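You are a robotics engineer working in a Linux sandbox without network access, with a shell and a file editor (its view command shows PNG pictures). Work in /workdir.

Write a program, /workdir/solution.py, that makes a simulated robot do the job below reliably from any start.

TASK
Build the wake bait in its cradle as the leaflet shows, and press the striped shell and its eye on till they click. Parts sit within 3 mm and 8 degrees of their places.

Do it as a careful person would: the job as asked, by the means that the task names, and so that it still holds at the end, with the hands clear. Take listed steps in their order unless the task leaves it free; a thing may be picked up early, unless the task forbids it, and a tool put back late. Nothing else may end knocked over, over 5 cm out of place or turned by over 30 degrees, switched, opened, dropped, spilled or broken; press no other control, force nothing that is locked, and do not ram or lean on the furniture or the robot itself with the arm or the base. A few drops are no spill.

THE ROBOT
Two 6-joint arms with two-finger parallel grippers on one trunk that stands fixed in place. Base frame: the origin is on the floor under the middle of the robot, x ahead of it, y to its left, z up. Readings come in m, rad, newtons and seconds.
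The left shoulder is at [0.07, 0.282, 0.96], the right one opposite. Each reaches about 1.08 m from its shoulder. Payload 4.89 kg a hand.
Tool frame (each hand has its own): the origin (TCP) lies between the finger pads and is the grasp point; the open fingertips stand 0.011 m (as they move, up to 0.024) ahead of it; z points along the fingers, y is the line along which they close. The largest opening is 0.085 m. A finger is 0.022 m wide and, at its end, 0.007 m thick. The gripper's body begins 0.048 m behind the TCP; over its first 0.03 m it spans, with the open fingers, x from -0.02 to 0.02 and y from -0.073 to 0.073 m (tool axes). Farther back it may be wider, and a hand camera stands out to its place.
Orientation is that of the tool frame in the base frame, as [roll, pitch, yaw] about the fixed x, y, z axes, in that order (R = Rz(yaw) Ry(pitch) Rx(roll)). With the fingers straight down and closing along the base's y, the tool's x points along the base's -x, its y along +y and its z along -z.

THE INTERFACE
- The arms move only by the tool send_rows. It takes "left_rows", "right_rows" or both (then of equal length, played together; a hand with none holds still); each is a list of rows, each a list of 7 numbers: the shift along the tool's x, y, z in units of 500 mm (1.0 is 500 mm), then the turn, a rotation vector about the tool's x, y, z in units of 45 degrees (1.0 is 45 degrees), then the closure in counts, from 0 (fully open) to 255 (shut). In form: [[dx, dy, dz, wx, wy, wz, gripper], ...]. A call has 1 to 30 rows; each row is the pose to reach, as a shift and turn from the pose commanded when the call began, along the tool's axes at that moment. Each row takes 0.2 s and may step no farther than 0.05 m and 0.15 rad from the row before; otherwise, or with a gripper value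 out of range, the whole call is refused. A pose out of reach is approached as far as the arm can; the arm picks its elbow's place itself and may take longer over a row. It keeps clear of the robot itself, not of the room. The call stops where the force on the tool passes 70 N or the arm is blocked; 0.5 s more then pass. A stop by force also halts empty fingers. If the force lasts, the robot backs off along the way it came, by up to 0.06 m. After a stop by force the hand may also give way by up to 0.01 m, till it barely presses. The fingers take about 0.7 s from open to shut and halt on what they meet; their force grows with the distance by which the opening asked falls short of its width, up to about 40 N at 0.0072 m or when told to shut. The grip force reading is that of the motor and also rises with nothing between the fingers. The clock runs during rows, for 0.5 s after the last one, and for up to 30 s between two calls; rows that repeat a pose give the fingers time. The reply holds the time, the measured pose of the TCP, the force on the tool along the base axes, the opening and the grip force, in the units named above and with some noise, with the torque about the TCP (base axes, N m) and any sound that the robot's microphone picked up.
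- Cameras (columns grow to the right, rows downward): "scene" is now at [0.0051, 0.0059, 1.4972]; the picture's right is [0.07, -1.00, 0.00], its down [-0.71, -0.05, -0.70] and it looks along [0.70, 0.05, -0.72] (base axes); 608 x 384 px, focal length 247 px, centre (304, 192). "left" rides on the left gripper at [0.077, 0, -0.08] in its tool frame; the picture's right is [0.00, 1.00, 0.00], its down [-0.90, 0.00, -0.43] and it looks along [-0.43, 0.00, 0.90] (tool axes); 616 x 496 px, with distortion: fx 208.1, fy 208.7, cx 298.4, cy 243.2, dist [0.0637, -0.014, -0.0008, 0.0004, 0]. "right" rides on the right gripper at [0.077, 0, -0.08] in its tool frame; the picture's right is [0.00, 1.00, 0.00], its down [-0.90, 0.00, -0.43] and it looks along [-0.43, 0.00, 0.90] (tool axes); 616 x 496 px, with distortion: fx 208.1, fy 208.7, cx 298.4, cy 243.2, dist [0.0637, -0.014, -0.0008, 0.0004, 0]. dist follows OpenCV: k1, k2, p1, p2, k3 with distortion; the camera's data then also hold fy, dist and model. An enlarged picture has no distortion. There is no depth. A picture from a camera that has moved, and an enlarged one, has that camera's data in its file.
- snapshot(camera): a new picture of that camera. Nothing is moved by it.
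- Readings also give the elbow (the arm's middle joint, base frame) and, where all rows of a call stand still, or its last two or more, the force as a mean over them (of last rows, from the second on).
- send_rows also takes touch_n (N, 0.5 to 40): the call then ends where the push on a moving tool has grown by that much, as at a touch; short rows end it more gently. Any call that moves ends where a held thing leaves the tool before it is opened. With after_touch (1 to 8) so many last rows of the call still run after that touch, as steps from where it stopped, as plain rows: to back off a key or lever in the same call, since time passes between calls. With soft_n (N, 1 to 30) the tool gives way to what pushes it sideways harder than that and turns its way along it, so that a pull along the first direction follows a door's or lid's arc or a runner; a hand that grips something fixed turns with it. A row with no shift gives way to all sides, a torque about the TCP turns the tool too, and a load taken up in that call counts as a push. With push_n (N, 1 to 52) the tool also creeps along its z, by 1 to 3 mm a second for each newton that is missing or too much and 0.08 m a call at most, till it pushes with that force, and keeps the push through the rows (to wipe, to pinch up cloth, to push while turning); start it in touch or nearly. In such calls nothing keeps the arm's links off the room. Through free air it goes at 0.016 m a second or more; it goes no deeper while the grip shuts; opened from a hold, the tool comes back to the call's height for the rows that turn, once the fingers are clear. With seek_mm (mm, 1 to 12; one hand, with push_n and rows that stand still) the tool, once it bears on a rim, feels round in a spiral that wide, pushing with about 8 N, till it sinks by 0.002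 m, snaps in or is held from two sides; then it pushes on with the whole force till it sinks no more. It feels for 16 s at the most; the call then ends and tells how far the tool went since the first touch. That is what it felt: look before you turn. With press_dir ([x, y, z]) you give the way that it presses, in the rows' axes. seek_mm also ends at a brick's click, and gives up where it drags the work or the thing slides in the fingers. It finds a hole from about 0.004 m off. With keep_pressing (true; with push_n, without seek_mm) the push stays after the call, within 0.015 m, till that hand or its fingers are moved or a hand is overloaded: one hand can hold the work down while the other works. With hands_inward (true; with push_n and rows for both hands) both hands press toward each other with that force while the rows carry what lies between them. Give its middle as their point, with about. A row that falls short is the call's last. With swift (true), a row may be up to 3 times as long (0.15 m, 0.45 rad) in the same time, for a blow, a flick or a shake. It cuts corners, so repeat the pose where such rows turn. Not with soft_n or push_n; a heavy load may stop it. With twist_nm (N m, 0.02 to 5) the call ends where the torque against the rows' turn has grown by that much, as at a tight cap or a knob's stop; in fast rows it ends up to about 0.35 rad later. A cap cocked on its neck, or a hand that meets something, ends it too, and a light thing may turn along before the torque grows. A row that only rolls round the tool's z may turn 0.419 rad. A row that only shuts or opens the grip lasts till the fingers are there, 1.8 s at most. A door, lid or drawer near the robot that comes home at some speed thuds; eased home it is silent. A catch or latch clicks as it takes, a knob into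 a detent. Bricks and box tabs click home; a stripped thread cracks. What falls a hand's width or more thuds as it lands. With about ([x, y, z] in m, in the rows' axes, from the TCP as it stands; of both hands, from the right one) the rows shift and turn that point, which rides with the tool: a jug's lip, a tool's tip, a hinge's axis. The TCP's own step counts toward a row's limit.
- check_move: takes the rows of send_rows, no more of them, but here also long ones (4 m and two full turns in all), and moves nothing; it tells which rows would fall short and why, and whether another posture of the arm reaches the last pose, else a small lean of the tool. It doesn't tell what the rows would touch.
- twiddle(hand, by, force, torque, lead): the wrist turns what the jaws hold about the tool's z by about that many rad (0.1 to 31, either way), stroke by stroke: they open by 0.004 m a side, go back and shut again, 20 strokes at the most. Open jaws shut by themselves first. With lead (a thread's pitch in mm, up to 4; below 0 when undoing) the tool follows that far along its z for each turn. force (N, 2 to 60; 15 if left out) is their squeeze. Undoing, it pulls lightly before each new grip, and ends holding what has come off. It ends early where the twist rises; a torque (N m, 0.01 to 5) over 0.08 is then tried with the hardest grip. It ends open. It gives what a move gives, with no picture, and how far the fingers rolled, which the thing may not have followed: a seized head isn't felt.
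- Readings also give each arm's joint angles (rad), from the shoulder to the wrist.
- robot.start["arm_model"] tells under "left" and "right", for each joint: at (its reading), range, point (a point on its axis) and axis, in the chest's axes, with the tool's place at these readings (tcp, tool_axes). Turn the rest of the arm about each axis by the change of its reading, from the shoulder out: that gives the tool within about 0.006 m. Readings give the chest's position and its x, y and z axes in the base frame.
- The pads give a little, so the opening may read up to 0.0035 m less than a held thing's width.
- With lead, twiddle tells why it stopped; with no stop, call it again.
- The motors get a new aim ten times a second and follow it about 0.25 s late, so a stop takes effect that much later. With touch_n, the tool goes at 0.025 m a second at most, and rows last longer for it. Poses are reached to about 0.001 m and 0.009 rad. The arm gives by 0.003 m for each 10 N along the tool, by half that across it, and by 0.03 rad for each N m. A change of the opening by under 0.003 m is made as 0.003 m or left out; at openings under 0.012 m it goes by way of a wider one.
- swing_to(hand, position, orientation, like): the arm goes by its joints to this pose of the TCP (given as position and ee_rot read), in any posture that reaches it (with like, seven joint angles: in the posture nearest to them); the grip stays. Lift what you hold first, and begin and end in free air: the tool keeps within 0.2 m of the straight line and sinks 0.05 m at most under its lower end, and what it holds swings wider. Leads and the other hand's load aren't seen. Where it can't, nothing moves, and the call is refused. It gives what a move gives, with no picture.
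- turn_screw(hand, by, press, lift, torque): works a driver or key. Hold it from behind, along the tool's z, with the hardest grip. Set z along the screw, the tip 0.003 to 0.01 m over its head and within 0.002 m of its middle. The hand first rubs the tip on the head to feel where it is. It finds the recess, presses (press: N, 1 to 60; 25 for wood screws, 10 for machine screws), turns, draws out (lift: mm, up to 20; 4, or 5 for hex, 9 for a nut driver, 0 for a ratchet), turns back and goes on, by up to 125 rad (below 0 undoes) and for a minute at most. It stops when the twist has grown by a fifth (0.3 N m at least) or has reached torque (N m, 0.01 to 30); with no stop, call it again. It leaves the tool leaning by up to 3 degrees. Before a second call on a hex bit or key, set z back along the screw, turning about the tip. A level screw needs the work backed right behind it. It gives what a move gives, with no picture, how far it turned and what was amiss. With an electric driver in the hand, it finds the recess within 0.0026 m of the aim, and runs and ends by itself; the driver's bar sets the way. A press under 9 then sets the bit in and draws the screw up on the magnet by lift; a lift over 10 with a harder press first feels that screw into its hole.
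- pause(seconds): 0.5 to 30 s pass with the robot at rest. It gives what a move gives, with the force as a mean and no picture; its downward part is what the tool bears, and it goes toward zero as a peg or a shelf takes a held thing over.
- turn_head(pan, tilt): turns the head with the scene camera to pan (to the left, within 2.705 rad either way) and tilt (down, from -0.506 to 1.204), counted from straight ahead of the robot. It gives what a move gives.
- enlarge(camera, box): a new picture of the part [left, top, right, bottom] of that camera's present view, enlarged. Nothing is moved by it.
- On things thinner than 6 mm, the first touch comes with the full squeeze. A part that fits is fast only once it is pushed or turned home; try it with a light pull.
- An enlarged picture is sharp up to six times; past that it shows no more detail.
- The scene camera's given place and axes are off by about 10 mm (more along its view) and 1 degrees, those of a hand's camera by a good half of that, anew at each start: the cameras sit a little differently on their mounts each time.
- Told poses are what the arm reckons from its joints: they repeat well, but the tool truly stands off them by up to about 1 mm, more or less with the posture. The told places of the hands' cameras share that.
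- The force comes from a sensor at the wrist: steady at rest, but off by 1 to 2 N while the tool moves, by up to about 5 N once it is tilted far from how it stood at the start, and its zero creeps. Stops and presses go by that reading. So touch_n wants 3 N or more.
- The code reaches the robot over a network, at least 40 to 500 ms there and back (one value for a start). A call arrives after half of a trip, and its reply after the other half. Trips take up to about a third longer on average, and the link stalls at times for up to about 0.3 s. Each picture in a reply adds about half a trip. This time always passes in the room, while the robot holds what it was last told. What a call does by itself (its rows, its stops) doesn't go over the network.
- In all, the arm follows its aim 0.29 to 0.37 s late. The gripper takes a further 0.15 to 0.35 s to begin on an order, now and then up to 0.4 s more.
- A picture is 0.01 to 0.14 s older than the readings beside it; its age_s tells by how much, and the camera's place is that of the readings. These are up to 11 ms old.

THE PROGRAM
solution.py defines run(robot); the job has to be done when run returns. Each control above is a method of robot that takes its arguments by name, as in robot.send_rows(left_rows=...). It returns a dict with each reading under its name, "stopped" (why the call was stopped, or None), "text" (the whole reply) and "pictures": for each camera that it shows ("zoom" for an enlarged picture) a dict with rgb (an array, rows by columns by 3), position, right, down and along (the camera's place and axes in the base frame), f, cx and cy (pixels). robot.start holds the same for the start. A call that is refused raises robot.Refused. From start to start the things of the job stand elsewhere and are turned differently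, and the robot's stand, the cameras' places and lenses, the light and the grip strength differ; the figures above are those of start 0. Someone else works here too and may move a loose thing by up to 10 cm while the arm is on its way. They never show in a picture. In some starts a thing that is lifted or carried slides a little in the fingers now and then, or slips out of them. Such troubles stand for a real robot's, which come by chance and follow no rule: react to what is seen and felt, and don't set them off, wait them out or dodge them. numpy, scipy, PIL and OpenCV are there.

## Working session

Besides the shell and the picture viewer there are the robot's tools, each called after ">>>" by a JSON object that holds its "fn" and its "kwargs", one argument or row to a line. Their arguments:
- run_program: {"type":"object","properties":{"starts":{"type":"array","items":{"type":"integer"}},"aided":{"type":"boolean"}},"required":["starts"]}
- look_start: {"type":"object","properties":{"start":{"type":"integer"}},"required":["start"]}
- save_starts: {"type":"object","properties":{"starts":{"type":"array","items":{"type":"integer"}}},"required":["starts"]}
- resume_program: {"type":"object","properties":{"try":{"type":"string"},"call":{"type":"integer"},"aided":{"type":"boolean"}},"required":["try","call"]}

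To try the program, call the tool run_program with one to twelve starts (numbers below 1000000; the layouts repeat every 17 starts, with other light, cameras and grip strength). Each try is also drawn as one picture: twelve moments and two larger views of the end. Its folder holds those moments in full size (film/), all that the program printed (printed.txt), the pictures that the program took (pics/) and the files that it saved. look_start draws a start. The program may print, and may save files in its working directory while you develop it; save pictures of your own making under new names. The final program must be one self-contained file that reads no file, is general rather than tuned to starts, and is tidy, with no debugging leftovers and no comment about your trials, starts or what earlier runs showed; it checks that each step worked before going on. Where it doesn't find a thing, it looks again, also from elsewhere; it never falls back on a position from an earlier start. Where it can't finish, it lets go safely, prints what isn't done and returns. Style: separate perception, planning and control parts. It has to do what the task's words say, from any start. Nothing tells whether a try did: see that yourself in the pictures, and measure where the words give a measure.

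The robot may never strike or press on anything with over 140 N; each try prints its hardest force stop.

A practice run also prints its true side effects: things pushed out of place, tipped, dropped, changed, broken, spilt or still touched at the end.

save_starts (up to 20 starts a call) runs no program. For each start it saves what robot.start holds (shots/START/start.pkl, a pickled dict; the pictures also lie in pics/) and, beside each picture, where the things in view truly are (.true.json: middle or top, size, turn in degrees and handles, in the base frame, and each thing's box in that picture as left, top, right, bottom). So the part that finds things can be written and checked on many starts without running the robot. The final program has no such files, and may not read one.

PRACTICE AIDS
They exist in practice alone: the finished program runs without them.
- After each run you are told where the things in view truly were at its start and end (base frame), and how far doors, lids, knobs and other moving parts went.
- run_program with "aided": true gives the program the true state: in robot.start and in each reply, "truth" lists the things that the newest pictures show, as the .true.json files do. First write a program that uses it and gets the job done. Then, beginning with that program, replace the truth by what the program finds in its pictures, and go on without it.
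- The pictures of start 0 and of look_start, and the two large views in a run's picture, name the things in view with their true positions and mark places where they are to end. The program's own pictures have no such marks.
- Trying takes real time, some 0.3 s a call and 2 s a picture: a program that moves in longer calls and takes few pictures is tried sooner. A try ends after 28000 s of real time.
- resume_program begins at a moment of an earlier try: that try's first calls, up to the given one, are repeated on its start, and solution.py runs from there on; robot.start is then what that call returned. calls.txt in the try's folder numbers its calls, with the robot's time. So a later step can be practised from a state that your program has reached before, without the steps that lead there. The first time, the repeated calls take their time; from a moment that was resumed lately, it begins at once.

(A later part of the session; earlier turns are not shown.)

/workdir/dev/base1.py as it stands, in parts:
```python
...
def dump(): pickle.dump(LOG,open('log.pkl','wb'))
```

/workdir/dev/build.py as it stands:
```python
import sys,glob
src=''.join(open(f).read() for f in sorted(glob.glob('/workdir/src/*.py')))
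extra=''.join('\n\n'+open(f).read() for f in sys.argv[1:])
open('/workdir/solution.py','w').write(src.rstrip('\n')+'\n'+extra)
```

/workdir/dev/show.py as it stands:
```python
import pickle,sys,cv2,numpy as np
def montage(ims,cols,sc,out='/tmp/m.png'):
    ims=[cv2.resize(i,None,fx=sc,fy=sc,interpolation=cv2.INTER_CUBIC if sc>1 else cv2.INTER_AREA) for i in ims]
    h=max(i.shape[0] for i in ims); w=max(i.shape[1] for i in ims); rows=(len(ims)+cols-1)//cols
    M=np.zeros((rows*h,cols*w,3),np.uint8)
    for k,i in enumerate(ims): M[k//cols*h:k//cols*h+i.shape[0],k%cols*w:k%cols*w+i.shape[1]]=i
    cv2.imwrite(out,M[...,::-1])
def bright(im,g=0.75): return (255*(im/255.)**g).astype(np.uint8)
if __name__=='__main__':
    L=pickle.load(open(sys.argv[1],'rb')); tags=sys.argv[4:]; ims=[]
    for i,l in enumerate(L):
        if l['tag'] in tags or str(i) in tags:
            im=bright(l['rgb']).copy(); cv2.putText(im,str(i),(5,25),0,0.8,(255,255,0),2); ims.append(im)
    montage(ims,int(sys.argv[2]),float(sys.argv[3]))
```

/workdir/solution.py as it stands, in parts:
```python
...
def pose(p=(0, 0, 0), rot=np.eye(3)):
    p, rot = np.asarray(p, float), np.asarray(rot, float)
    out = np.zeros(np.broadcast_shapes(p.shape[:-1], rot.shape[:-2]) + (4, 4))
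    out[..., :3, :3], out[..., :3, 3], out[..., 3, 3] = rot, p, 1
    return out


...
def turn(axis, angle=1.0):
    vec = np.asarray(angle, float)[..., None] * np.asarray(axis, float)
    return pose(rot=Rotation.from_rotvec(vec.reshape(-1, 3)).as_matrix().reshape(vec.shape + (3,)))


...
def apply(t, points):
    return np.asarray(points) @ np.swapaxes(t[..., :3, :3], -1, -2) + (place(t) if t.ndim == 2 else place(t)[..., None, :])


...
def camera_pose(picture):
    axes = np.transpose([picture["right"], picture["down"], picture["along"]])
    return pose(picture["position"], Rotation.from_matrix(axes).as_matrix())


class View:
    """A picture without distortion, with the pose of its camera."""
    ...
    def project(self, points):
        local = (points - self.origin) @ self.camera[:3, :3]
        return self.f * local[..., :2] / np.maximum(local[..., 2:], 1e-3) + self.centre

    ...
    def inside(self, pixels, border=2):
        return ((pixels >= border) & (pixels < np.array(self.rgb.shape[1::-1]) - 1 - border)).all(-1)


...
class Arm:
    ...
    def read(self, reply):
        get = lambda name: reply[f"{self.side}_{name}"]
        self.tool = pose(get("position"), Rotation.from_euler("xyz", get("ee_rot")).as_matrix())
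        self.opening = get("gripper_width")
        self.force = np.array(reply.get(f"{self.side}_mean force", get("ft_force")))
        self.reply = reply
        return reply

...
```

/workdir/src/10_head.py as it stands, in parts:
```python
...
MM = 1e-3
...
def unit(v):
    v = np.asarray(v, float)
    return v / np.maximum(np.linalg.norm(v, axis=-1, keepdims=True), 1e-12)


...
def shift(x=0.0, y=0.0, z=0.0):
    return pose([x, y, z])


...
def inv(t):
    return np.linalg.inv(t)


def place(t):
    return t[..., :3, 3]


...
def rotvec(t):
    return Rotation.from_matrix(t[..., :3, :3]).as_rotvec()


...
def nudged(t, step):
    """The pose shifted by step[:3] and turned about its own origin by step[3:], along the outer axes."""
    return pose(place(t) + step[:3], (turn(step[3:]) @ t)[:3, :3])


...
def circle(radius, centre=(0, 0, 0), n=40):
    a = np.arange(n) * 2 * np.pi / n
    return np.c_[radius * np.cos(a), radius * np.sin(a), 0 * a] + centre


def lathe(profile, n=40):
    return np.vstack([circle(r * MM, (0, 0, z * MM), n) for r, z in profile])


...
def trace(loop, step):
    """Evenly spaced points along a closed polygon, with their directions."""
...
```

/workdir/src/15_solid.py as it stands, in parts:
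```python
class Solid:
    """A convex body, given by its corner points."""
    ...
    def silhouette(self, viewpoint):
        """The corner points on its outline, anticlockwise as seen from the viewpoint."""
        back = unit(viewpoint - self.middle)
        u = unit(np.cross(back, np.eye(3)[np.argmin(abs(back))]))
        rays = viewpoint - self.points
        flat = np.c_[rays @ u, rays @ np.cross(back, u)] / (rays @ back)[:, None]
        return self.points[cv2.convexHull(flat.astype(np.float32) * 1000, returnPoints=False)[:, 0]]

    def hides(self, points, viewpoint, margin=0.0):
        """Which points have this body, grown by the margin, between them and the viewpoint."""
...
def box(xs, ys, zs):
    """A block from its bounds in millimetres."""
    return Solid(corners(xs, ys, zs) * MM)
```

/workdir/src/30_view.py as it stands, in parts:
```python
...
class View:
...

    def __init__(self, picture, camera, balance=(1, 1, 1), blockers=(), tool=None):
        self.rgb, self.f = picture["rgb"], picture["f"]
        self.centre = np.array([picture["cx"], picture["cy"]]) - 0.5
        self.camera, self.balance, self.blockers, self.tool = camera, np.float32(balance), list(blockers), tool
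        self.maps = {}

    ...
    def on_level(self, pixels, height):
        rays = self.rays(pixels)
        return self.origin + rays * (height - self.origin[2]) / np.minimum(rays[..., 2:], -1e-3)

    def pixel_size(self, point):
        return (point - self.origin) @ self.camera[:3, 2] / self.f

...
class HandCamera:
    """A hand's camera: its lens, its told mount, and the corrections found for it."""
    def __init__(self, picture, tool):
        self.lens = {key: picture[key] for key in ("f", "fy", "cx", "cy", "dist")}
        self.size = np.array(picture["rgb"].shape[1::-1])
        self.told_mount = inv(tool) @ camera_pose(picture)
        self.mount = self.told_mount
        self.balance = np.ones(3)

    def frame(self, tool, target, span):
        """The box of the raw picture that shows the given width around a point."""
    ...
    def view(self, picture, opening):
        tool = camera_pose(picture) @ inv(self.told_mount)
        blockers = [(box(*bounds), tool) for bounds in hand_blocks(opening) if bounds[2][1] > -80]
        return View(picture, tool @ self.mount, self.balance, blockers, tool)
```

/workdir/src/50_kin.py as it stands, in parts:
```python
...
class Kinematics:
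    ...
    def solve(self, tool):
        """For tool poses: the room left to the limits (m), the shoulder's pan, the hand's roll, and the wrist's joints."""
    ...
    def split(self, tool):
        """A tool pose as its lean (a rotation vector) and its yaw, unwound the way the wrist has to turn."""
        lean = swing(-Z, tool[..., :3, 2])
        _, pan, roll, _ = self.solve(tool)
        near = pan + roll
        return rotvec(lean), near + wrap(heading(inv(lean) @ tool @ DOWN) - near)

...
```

View /tmp/m.png

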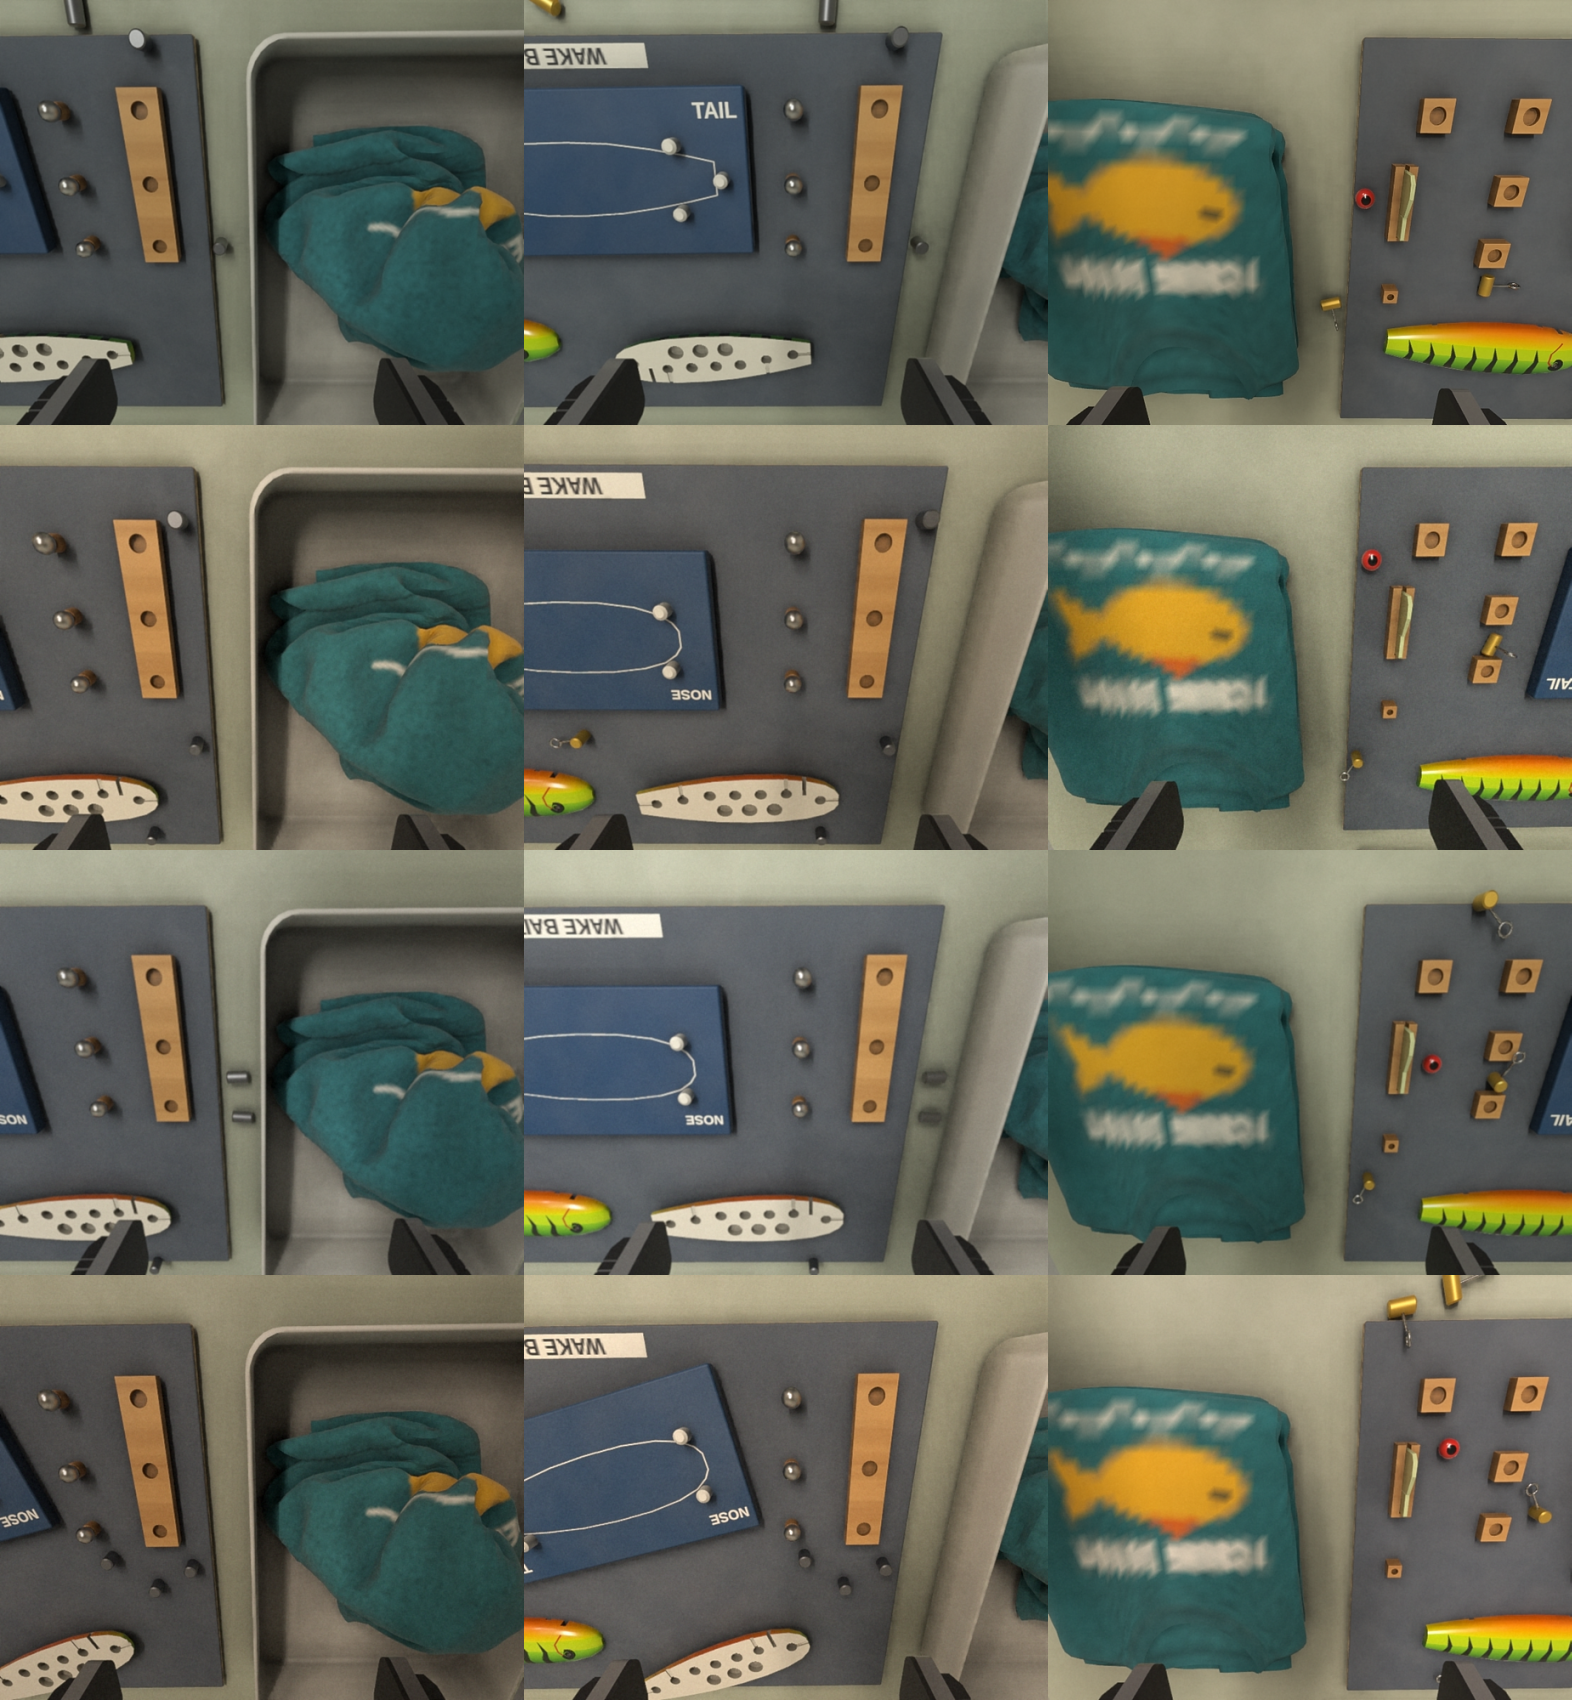

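```bash
cd /workdir; python3 dev/build.py; cat > /tmp/t.py <<'E'
exec(open('solution.py').read())
import pickle,sys; sys.path.insert(0,'dev')
from show import *
np.set_printoptions(precision=2,suppress=True,linewidth=160)
S={}
for s in (0,3,5,6,8,15):
    L,tr,_=pickle.load(open(f'runs/006_start{s}/log.pkl','rb')); d={t['name']:t for t in tr}; B=np.array(d['diving lip']['centre'])+[0.066,0.245,-0.019]
    pts=[(t['name'],np.array(t['centre'])) for t in tr if t['name'] in('hook hanger','ballast slug','rattle ball','lure eye')]
    pts+=[('cradle',np.array(d['lure cradle']['centre'])),('bar',B+[-0.05,0.245,0.014]),('mat',B+[0.02,-0.1,0]),('mat',B+[-0.1,0.15,0]),('table',B+[-0.12,-0.31,-0.009]),('table',B+[0,0.3,-0.009]),('basket',B+[-0.12,0.36,0]),('shirt',B+[0.05,-0.36,0.05])]
    pts+=[(n,apply(pose(d[n]['centre'])@turn(Z,np.radians(d[n]['yaw'])),np.array(o))) for n,o in(('pocketed lure shell',[0.04,0.01,0.009]),('striped lure shell',[-0.03,-0.01,0.009]),('diving lip',[0,-0.008,0.008]))]
    for l in L:
        if l['tag']=='scene': continue
        v=View(l,camera_pose(l)); lg=np.log(l['rgb']+10.); a=lg[...,0]-lg[...,1]; b=lg[...,1]-lg[...,2]
        for n,p in pts:
            u=v.project(p)
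            if not v.inside(u,12): continue
            x,y=u.round().astype(int); w=(slice(y-8,y+9),slice(x-8,x+9))
            if n=='hook hanger': k=b[w]>=np.percentile(b[w],75)
            elif n=='lure eye': k=a[w]>=np.percentile(a[w],75)
            else: w=(slice(y-2,y+3),slice(x-2,x+3)); k=np.ones((5,5),bool)
            S.setdefault(n,[]).append([np.median(a[w][k]),np.median(b[w][k]),np.median(l['rgb'][w][k][:,1])])
for n,v in S.items(): v=np.array(v); print(n.ljust(20),len(v),'R/G',np.percentile(v[:,0],[5,25,50,75,95]),'G/B',np.percentile(v[:,1],[5,25,50,75,95]),'G',np.percentile(v[:,2],[5,50,95]))
L=pickle.load(open(f'runs/006_start6/log.pkl','rb'))[0]; l=[l for l in L if l['tag']=='survey'][-2]
im=l['rgb'][100:420,330:616]; lg=np.log(cv2.GaussianBlur(im,(0,0),0.8)+10.); a=lg[...,0]-lg[...,1]; b=lg[...,1]-lg[...,2]
g=lambda m:np.dstack([np.clip(m*255,0,255).astype(np.uint8)]*3)
montage([im,g(b),g(b-1.5*a)],3,1.5)
E
python3 /tmp/t.py
```

```text
cradle               85 R/G [-0.28 -0.24 -0.22 -0.18 -0.12] G/B [-0.27 -0.23 -0.2  -0.18 -0.14] G [55.2 71.  94.6]
mat                  119 R/G [-0.23 -0.05 -0.03  0.    0.03] G/B [-0.22 -0.06 -0.03  0.01  0.06] G [ 54.9  81.  109.5]
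hook hanger          143 R/G [-0.03  0.01  0.06  0.19  0.26] G/B [0.02 0.09 0.17 0.53 0.84] G [ 40.3   89.   159.45]
lure eye             29 R/G [0.26 0.94 1.03 1.12 1.25] G/B [0.02 0.1  0.15 0.18 0.22] G [29.4 41.  58.8]
pocketed lure shell  52 R/G [0.02 0.03 0.05 0.08 0.09] G/B [0.07 0.1  0.12 0.15 0.18] G [ 30.1 181.  217.8]
rattle ball          99 R/G [-0.02  0.02  0.05  0.1   0.27] G/B [-0.01  0.05  0.09  0.14  0.35] G [ 43.5  85.  121.2]
ballast slug         94 R/G [-0.03  0.    0.01  0.04  0.1 ] G/B [-0.03  0.01  0.05  0.09  0.18] G [ 29.    64.5  151.35]
striped lure shell   56 R/G [-0.13 -0.1  -0.05  0.11  0.33] G/B [0.09 1.28 1.57 1.78 2.56] G [ 26.   176.   226.75]
bar                  29 R/G [0.1  0.26 0.27 0.29 0.33] G/B [0.2  0.37 0.44 0.48 0.5 ] G [ 88. 138. 161.]
table                49 R/G [-0.02  0.    0.01  0.04  0.06] G/B [0.07 0.12 0.15 0.18 0.21] G [ 85.4 140.  176.2]
basket               14 R/G [0.01 0.03 0.03 0.08 0.1 ] G/B [0.06 0.07 0.09 0.13 0.16] G [ 85.   95.5 116.1]
diving lip           25 R/G [-0.01  0.03  0.09  0.14  0.27] G/B [0.04 0.28 0.36 0.41 0.46] G [ 74.6  94.  181.8]
shirt                24 R/G [-0.64 -0.57 -0.54 -0.49 -0.42] G/B [-0.02 -0.    0.03  0.04  0.05] G [67.   75.   92.25]
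```

View /tmp/m.png

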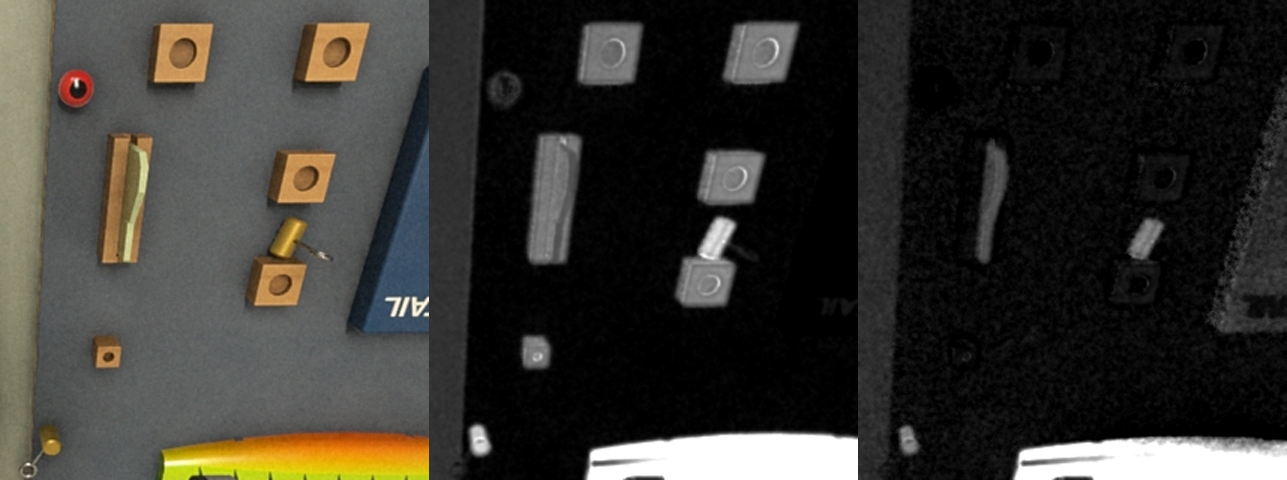

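```bash
cd /workdir; cat > src/25_kit.py <<'E'
# ======================================================================================
# Measures of the kit
# ======================================================================================

@dataclass(eq=False)
class Shape:
    """What a camera can see of a thing: convex bodies, flat rims (loop, normal), and thin bright lines."""
    name: str
    tint: str
    solids: list
    rims: tuple = ()
    lines: tuple = ()
    outlined: int = 1      # how many of the solids show their silhouette


def prism(profile, half_thickness):
    return Solid(np.array([(x, y, z) for y, z in profile for x in (-half_thickness, half_thickness)]) * MM)


def plug(radius):
    """Body and end faces of a chamfered cylinder 18 mm long."""
    body = Solid(lathe([(radius - 1, -9), (radius, -8), (radius, 8), (radius - 1, 9)]))
    return body, [(circle((radius - 1) * MM, s * 9 * MM * Z), s * Z) for s in (1, -1)]


def dome(side):
    """A shell's outer body, above (1) or below (-1) its flat face."""
    a = np.linspace(0, np.pi, 17)
    across, up = np.sign(np.cos(a)) * abs(np.cos(a)) ** 0.6, np.sin(a).clip(0) ** 0.6
    return Solid(np.vstack([np.c_[0 * a + x, w * across, side * h * up] for x, w, h in STATIONS]))


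# A shell's frame lies in its flat face, x toward the tail, y toward the back. Stations: x, half width, height.
STATIONS = MM * np.array([(-95, 6, 5), (-91, 12, 9), (-82, 18, 12.5), (-65, 23, 15.5), (-40, 26, 17.3),
                          (-10, 26.5, 17.5), (20, 25, 16.8), (50, 21, 15), (75, 16.5, 12.5), (95, 12, 10)])
OUTLINE = np.vstack([STATIONS * [1, -1, 0], STATIONS[::-1] * [1, 1, 0]])
SHELL_DEPTH = STATIONS[:, 2].max()
HANGER_SEATS = [shift(x * MM, y * MM) @ turn(Z, np.radians(wire))
                for x, y, wire in ((-78, 0, 180), (-46, -8.5, -90), (52, -4, -90), (78, 0, 0))]
SLUG_SEATS = [shift(x * MM, -8.5 * MM) for x in (-22, 2, 26)]
BALL_SEATS = [shift(x * MM, 10.5 * MM) for x in (-34, -10, 14)]
LIP_SEAT = shift(-63 * MM, -31 * MM)
POCKETS = [circle(r * MM, place(seat)) for seats, r in ((HANGER_SEATS, 5.27), (SLUG_SEATS, 5.77), (BALL_SEATS, 7.56))
           for seat in seats]
PEGS = MM * np.array([(-87.5, 21.7, 0), (-87.5, -21.7, 0), (68, 23.2, 0), (68, -23.2, 0), (101, 0, 0)])
PLATE_HEIGHT, BOARD_HEIGHT = 15 * MM, 9 * MM

POCKETED = Shape("pocketed shell", "white", [dome(-1)], [(loop, Z) for loop in (OUTLINE, *POCKETS)], outlined=0)
STRIPED = Shape("striped shell", "paint", [dome(1)])
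CRADLE = Shape("cradle", "blue", [box((-120, 120), (-60, 60), (-15, 0))]
               + [Solid(lathe([(5, 0), (5, 14), (3, 16)], 16) + peg) for peg in PEGS], lines=(OUTLINE,), outlined=0)
SLUG = Shape("slug", "grey", [plug(5.5)[0]], plug(5.5)[1])
BARREL = Shape("hanger", "brass", [plug(5)[0]], plug(5)[1])
WIRE = (np.array([(5.5, 0, 0), (19.5, 0, 0)]) * MM, circle(4.1 * MM, 24 * MM * X))
HANGER = Shape("hanger", "brass", BARREL.solids, BARREL.rims, WIRE)
BALL = Shape("ball", "grey", [Solid(lathe([(7 * np.sin(a), 7 * np.cos(a)) for a in np.linspace(0.1, np.pi - 0.1, 19)], 32))])
EYE = Shape("eye", "red", [Solid(lathe([(7, -2.5), (7, 3), (6, 5), (3.7, 6.5)])), Solid(lathe([(2.4, -6.5), (2.4, -2.5)], 20))],
            [(circle(3.7 * MM, 6.5 * MM * Z), Z), (circle(2.4 * MM, -6.5 * MM * Z), -Z)], outlined=2)
LIP = Shape("lip", "lime", [prism([(y, s * z) for y, z in side for s in (1, -1)], 1.5)
                            for side in (((-24, 11.5), (-19, 17.5), (-9, 17.5), (6, 8)), ((6, 7.5), (22.7, 7.5), (24, 6.2)))],
            outlined=2)


E
cat > src/32_maps.py <<'E'
def ramp(value, zero, one):
    return np.clip((value - zero) / (one - zero), 0, 1)


# Membership in a colour class, from red over green (a), green over blue (b) and brightness, all logarithmic.
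TINTS = {
    "blue": lambda a, b, light: ramp(a + b, -0.18, -0.3) * ramp(b, -0.06, -0.14),
    "red": lambda a, b, light: ramp(a - 0.5 * b, 0.3, 0.55) * ramp(b, 0.8, 0.5),
    "brass": lambda a, b, light: ramp(b - 1.2 * a, 0.22, 0.42) * ramp(a, 0.04, 0.14) * ramp(a, 0.55, 0.4),
    "wood": lambda a, b, light: ramp(a, 0.12, 0.2) * ramp(a, 0.7, 0.5) * ramp(b, 0.18, 0.28) * ramp(b - 1.2 * a, 0.42, 0.22),
    "lime": lambda a, b, light: ramp(b - 1.5 * a, 0.1, 0.25) * ramp(a, -0.2, -0.1) * ramp(a, 0.2, 0.12) * ramp(b, 0.8, 0.6),
    "paint": lambda a, b, light: ramp(b, 0.45, 0.7),
    "white": lambda a, b, light: ramp(light, 0.25, 0.5) * ramp(np.hypot(a - 0.04, b - 0.1), 0.22, 0.14),
    "grey": lambda a, b, light: ramp(np.hypot(a - 0.02, b - 0.05), 0.33, 0.2),
}


class Maps:
    """Images derived from a picture, each worked out when first asked for."""

    def __init__(self, rgb):
        self.log = np.log(cv2.GaussianBlur(rgb.astype(np.float32), (0, 0), 0.8) + 10)
        self.soft = cv2.GaussianBlur(rgb.astype(np.float32), (0, 0), 0.8)
        self.known = {}

    def tint(self, name):
        if name not in self.known:
            red, green, blue = cv2.split(self.log)
            light = green - np.percentile(green[::4, ::4], 35)
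            self.known[name] = TINTS[name](red - green, green - blue, light).astype(np.float32)
        return self.known[name]


def sample(image, pixels):
    """Image values between the pixels."""
    flat = np.ascontiguousarray(pixels.reshape(-1, pixels.shape[-2], 2), np.float32)
    values = cv2.remap(image, flat, None, cv2.INTER_LINEAR, borderMode=cv2.BORDER_REPLICATE)
    return values.reshape(pixels.shape[:-1] + image.shape[2:])


E
cat > src/34_fit.py <<'E'
@dataclass
class Marks:
    """Points on a thing's visible edges and lines in one view, with the picture's direction across each."""
    points: np.ndarray
    across: np.ndarray
    kind: np.ndarray


SILHOUETTE, RIM, LINE = range(3)


def marks(shape, at, view, step, blockers=()):
    viewpoint = apply(inv(at), view.origin)
    loops = [(solid.silhouette(viewpoint), SILHOUETTE, solid) for solid in shape.solids[:shape.outlined]]
    loops += [(loop, RIM, None) for loop, normal in shape.rims if unit(viewpoint - loop.mean(0)) @ normal > 0.15]
    loops += [(loop, LINE, None) for loop in shape.lines]
    pieces = []
    for loop, kind, owner in loops:
        points, along = trace(loop, step)
        seen = np.ones(len(points), bool)
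        for solid in shape.solids:
            if solid is not owner:
                seen &= ~solid.hides(points, viewpoint, 0.2 * MM if kind == SILHOUETTE else -0.2 * MM)
        pieces.append(np.c_[points, along, np.full(len(points), kind)][seen])
    table = np.vstack(pieces)
    points = apply(at, table[:, :3])
    pixels = view.project(points)
    along = unit(view.project(apply(at, table[:, :3] + 1e-4 * table[:, 3:6])) - pixels)
    seen = view.inside(pixels)
    for solid, where in (*view.blockers, *blockers):
        back = inv(where)
        seen &= ~solid.hides(apply(back, points), apply(back, view.origin), 0.6 * MM)
    return Marks(table[seen, :3], np.c_[-along[:, 1], along[:, 0]][seen], table[seen, 6].astype(int))


def probe(view, found, at, reach, tint=None):
    """Search across each mark for its edge or line: where that lies in the picture, and how sure it is (0 to 1)."""
    size = view.pixel_size(place(at))
    reach = max(reach / size, 1.5)
    pitch, width = max(0.5, reach / 16), max(0.9, 0.6 * MM / size)
    offsets = np.arange(-np.ceil((reach + 3 * width) / pitch), np.ceil((reach + 3 * width) / pitch) + 1) * pitch
    pixels = view.project(apply(at, found.points))
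    comb = pixels[:, None] + offsets[:, None] * found.across[:, None]
    beside = found.across[:, None, ::-1] * [1.5, -1.5]
    profile = (sample(view.maps.soft, comb + beside) + sample(view.maps.soft, comb - beside)) / 2
    level = 30 + ndimage.gaussian_filter1d(profile.mean(2), 3 / pitch, axis=1)
    slope = ndimage.gaussian_filter1d(profile, max(0.8 / pitch, 1), axis=1, order=1)
    response = np.linalg.norm(slope, axis=2) / min(pitch, 0.8) / level
    if tint:
        inner = sample(view.maps.tint(tint), comb - max(2.0, 0.5 * MM / size) * found.across[:, None])
        response *= np.where((found.kind == SILHOUETTE)[:, None], 0.1 + 0.9 * inner, 1)
    ridge = -ndimage.gaussian_filter1d(profile.mean(2), width / pitch, axis=1, order=2) * width / pitch ** 2 / level
    response = np.where((found.kind == LINE)[:, None], 2 * width * ridge.clip(0), response)
    peaks = (response >= np.roll(response, 1, 1)) & (response >= np.roll(response, -1, 1)) & (abs(offsets) <= reach)
    best = (np.sqrt(response) * peaks * np.exp(-0.5 * (offsets / reach) ** 2)).argmax(1).clip(1, len(offsets) - 2)
    rows = np.arange(len(best))
    before, peak, after = (response[rows, best + i] for i in (-1, 0, 1))
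    offset = offsets[best] + pitch * np.clip(0.5 * (before - after) / np.minimum(before - 2 * peak + after, -1e-9), -1, 1)
    sure = ramp(peak, 0.012, 0.05) * peaks[rows, best]
    return pixels + offset[:, None] * found.across, sure


@dataclass
class Fit:
    """A fitted pose, with the share of its marks that the pictures bear out."""
    pose: np.ndarray
    support: float


def fit(shape, at, views, reaches, slack, blockers=(), frame=np.eye(4)):
    """Fit a shape's pose to the edges in some views.

    The search narrows through the reaches (mm). Slack tells how far the guess may be off,
    along (mm) and about (degrees) the axes of the frame.
    """
    guess, axes = at, np.kron(np.eye(2), frame[:3, :3].T)
    stiffness = axes.T @ np.diag(1 / np.r_[np.array(slack[:3]) * MM, np.radians(slack[3:])] ** 2) @ axes
    step = float(np.clip(np.ptp(shape.solids[0].points) / 70, 0.7 * MM, 1.6 * MM))
    support = 0.0
    for reach in np.array(reaches) * MM:
        clues = []
        for view in views:
            found = marks(shape, at, view, step, blockers)
            if len(found.points) >= 10:
                clues.append((view, found, *probe(view, found, at, reach, shape.tint)))
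        if not clues:
            return Fit(at, 0.0)
        for narrowing in (1, 0.7, 0.5, 0.3):
            matrix = stiffness.copy()
            pull = stiffness @ np.r_[place(guess) - place(at), rotvec(guess @ inv(at))]
            votes = []
            for view, found, edges, sure in clues:
                points, size = apply(at, found.points), view.pixel_size(place(at))
                miss = ((edges - view.project(points)) * found.across).sum(1) * size
                rate = np.stack([((view.project(points + 1e-5 * axis) - view.project(points)) * found.across).sum(1)
                                 for axis in (X, Y, Z)], 1) * size / 1e-5
                rate = np.c_[rate, np.cross(points - place(at), rate)]
                scale = max(reach * narrowing / 2, 0.6 * size, 0.08 * MM)
                weight = sure / (1 + (miss / scale) ** 2) ** 2 / (3 * scale) ** 2
                matrix += rate.T @ (rate * weight[:, None])
                pull += rate.T @ (miss * weight)
                votes.append(sure * (abs(miss) < max(1.2 * size, 0.3 * MM)))
            at = nudged(at, np.linalg.solve(matrix, pull))
        support = float(np.concatenate(votes).mean())
    return Fit(at, support)


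def lying_guesses(shape, view, height, length, width):
    """Poses for a long flat thing of about this size (m), from the patches of its colour in a view."""
    mask = (view.maps.tint(shape.tint) > 0.5).astype(np.uint8)
    size = view.pixel_size(view.on_level(np.array(view.rgb.shape[1::-1]) / 2, height))
    mask = cv2.morphologyEx(mask, cv2.MORPH_CLOSE, np.ones((int(4 * MM / size) + 2,) * 2, np.uint8))
    guesses = []
    for contour in cv2.findContours(mask, cv2.RETR_EXTERNAL, cv2.CHAIN_APPROX_NONE)[0]:
        if len(contour) < 30:
            continue
        ground = view.on_level(contour[:, 0], height)[:, :2].astype(np.float32)
        middle, sides, angle = cv2.minAreaRect(ground * 1000)
        error = abs(np.log(max(sides) * MM / length + 1e-9)) + abs(np.log(min(sides) * MM / width + 1e-9))
        if error < 0.6:
            yaw = np.radians(angle) + (np.pi / 2 if sides[1] > sides[0] else 0)
            guesses.append((error, shift(middle[0] * MM, middle[1] * MM, height) @ turn(Z, yaw)))
    return [at @ turn(Z, flip) for _, at in sorted(guesses, key=lambda g: g[0])[:3] for flip in (0, np.pi)]


def calibrate(camera, views, poses):
    """Correct a camera's mount so that its views agree on where the cradle is; returns that pose and the scatter (m)."""
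    clues = []
    for view, at in zip(views, poses):
        found = marks(CRADLE, at, view, 2 * MM)
        edges, sure = probe(view, found, at, 0.8 * MM)
        clues.append((view, found.points[sure > 0.5], found.across[sure > 0.5], edges[sure > 0.5]))

    def misses(change):
        at, out = nudged(poses[0], change[6:]), []
        for view, points, across, edges in clues:
            view.camera = view.tool @ camera.told_mount @ nudged(np.eye(4), change[:6])
            out.append(((view.project(apply(at, points)) - edges) * across).sum(1) * view.pixel_size(place(at)) / MM)
        return np.concatenate(out + [change[:6] * 10, change[9:11] * 200])

    result = least_squares(misses, np.zeros(12), loss="soft_l1", f_scale=0.15, x_scale=1e-3)
    scatter = np.percentile(abs(misses(result.x)), 90) * MM
    camera.mount = camera.told_mount @ nudged(np.eye(4), result.x[:6])
    return nudged(poses[0], result.x[6:]), scatter


E
python3 - <<'E'
import re
p='/workdir/src/30_view.py'; s=open(p).read()
s=s.replace('def __init__(self, picture, camera, balance=(1, 1, 1), blockers=(), tool=None):','def __init__(self, picture, camera, blockers=(), tool=None):')
s=s.replace('''self.camera, self.balance, self.blockers, self.tool = camera, np.float32(balance), list(blockers), tool
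        self.maps = {}''','''self.camera, self.blockers, self.tool = camera, list(blockers), tool
        self.maps = Maps(self.rgb)''')
s=s.replace("        self.balance = np.ones(3)\n","").replace("tool @ self.mount, self.balance, blockers","tool @ self.mount, blockers")
open(p,'w').write(s)
E
cat > dev/off.py <<'E'
import glob,pickle,sys,time
exec(''.join(open(f).read() for f in sorted(glob.glob('/workdir/src/*.py'))))
sys.path.insert(0,'/workdir/dev')
from show import montage,bright
np.set_printoptions(precision=3,suppress=True,linewidth=170)
def cams(start):
    d=pickle.load(open(f'/workdir/shots/{start%17}/start.pkl','rb')); c=np.array(d['chest position'])
    return {h:HandCamera(d['pictures'][h],pose(d['arm_model'][h]['tcp']+c,np.transpose(d['arm_model'][h]['tool_axes']))) for h in('left','right')}
def overlay(view,items,crop=None,sc=1,step=1e-3):
    im=cv2.resize(bright(view.rgb),None,fx=sc,fy=sc,interpolation=cv2.INTER_CUBIC)
    for shape,at in items:
        m=marks(shape,at,view,step)
        for u,k in zip(view.project(apply(at,m.points)),m.kind): cv2.circle(im,tuple(((u+.5)*sc*16-8).astype(int)),12,[(0,255,255),(255,0,255),(0,255,0)][k],-1,cv2.LINE_AA,4)
    if crop is not None:
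        c,h=crop; u=(view.project(c)*sc).astype(int); im=cv2.getRectSubPix(im,(h,h),(float(u[0]),float(u[1])))
    return im
def desc(T): return f"{place(T)*1e3} rpy {Rotation.from_matrix(T[:3,:3]).as_euler('xyz',degrees=True)}"
E
cat > /tmp/t.py <<'E'
exec(open('dev/off.py').read())
for s in (0,3,5,6,8,15):
    L,tr,_=pickle.load(open(f'runs/006_start{s}/log.pkl','rb')); C=cams(s)
    v=View(L[1],camera_pose(L[1])); print(s,[t['centre']+[t['yaw']] for t in tr if 'cradle' in t['name']],[desc(g) for g in lying_guesses(CRADLE,v,0.764,0.24,0.12)[:1]])
    for h in C:
        t0=time.time(); V=[C[h].view(l,l['w']) for l in L if l['tag']=='cradle' and l['hand']==h]; P=[]
        for v in V:
            fs=[fit(CRADLE,g,[v],(12,6,3,1.5,0.8),(20,20,10,1,1,10)) for g in lying_guesses(CRADLE,v,0.764,0.24,0.12)]
            P.append(max(fs,key=lambda f:f.support) if fs else None)
        print('  ',[p and round(p.support,2) for p in P],end=' ')
        at,sc=calibrate(C[h],[v for v,p in zip(V,P) if p and p.support>.6],[p.pose for p in P if p and p.support>.6]); print(desc(at),round(sc*1e3,2),place(inv(C[h].told_mount)@C[h].mount)*1e3,round(time.time()-t0,1))
    pickle.dump({h:C[h].mount for h in C},open(f'/tmp/mount{s}.pkl','wb'))
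E
python3 /tmp/t.py
```

```text
0 [[0.71, -0.05, 0.764, 1.0]] ['[709.986 -59.413 764.   ] rpy [0.    0.    0.004]']
   [1.0, 1.0, 1.0, 1.0, 1.0] [710.049 -49.685 766.278] rpy [0.035 0.031 0.826] 0.12 [4.032 1.355 9.484] 0.5
   [1.0, 1.0, 1.0, 1.0, 1.0, 1.0] [709.473 -49.076 765.327] rpy [0.174 0.046 0.416] 0.14 [ -2.088  -0.168 -11.356] 0.7
3 [[0.717, 0.052, 0.764, 90.0]] ['[678.649  40.634 764.   ] rpy [ 0.     0.    90.123]']
   [1.0, 1.0, 1.0, 1.0, 1.0, 1.0] [715.539  51.99  765.165] rpy [-0.175 -0.107 90.552] 0.16 [ 5.838  2.604 -0.566] 0.6
   [1.0, 1.0, 1.0, 1.0, 1.0] [717.232  51.027 765.148] rpy [-0.061 -0.099 90.465] 0.11 [ 5.499 -3.175  9.798] 0.5
5 [[0.786, 0.075, 0.764, -90.0]] ['[786.431  63.307 764.   ] rpy [ 0.     0.    90.836]']
   [1.0, 1.0, 1.0, 1.0, 1.0, 1.0] [786.098  73.703 766.152] rpy [ -0.005  -0.153 -90.052] 0.15 [ 1.593  6.067 -0.547] 0.6
   [1.0, 1.0, 1.0] [787.25   74.014 766.53 ] rpy [ -0.054   0.004 -89.983] 0.08 [ 1.001  4.762 12.43 ] 0.3
6 [[0.786, 0.025, 0.764, -90.0]] ['[740.74   20.289 764.   ] rpy [ 0.     0.    89.366]']
   [1.0, 1.0, 1.0, 1.0, 1.0, 1.0] [785.311  24.458 764.584] rpy [ -0.01   -0.1   -89.692] 0.17 [ 3.    -3.687  8.653] 0.7
   [1.0, 1.0, 1.0, 1.0, 1.0] [784.799  24.659 765.258] rpy [ -0.3     0.074 -90.009] 0.1 [-0.255  3.84  -6.26 ] 0.6
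8 [[0.786, 0.125, 0.764, -90.0]] ['[766.136 136.2   764.   ] rpy [ 0.     0.    91.754]']
   [1.0, 1.0, 1.0, 1.0, 1.0, 1.0] [785.208 124.609 765.739] rpy [  0.214   0.03  -89.757] 0.2 [-2.531 -1.383 -9.138] 0.6
   [1.0, 1.0, 1.0] [786.184 123.098 766.507] rpy [ -0.208   0.143 -89.973] 0.09 [ 0.417 -2.991 -9.346] 0.3
15 [[0.736, 0.048, 0.764, -76.0]] ['[691.895  43.798 764.   ] rpy [  0.      0.    103.239]']
   [1.0, 1.0, 1.0, 1.0, 1.0, 1.0] [734.514  47.704 764.443] rpy [ -0.167   0.016 -75.909] 0.11 [ 5.656 -5.871 -2.429] 0.6
   [1.0, 1.0, 1.0, 1.0] [735.318  47.465 765.187] rpy [ -0.235  -0.023 -75.949] 0.11 [ 2.957 -4.597  2.486] 0.4
```

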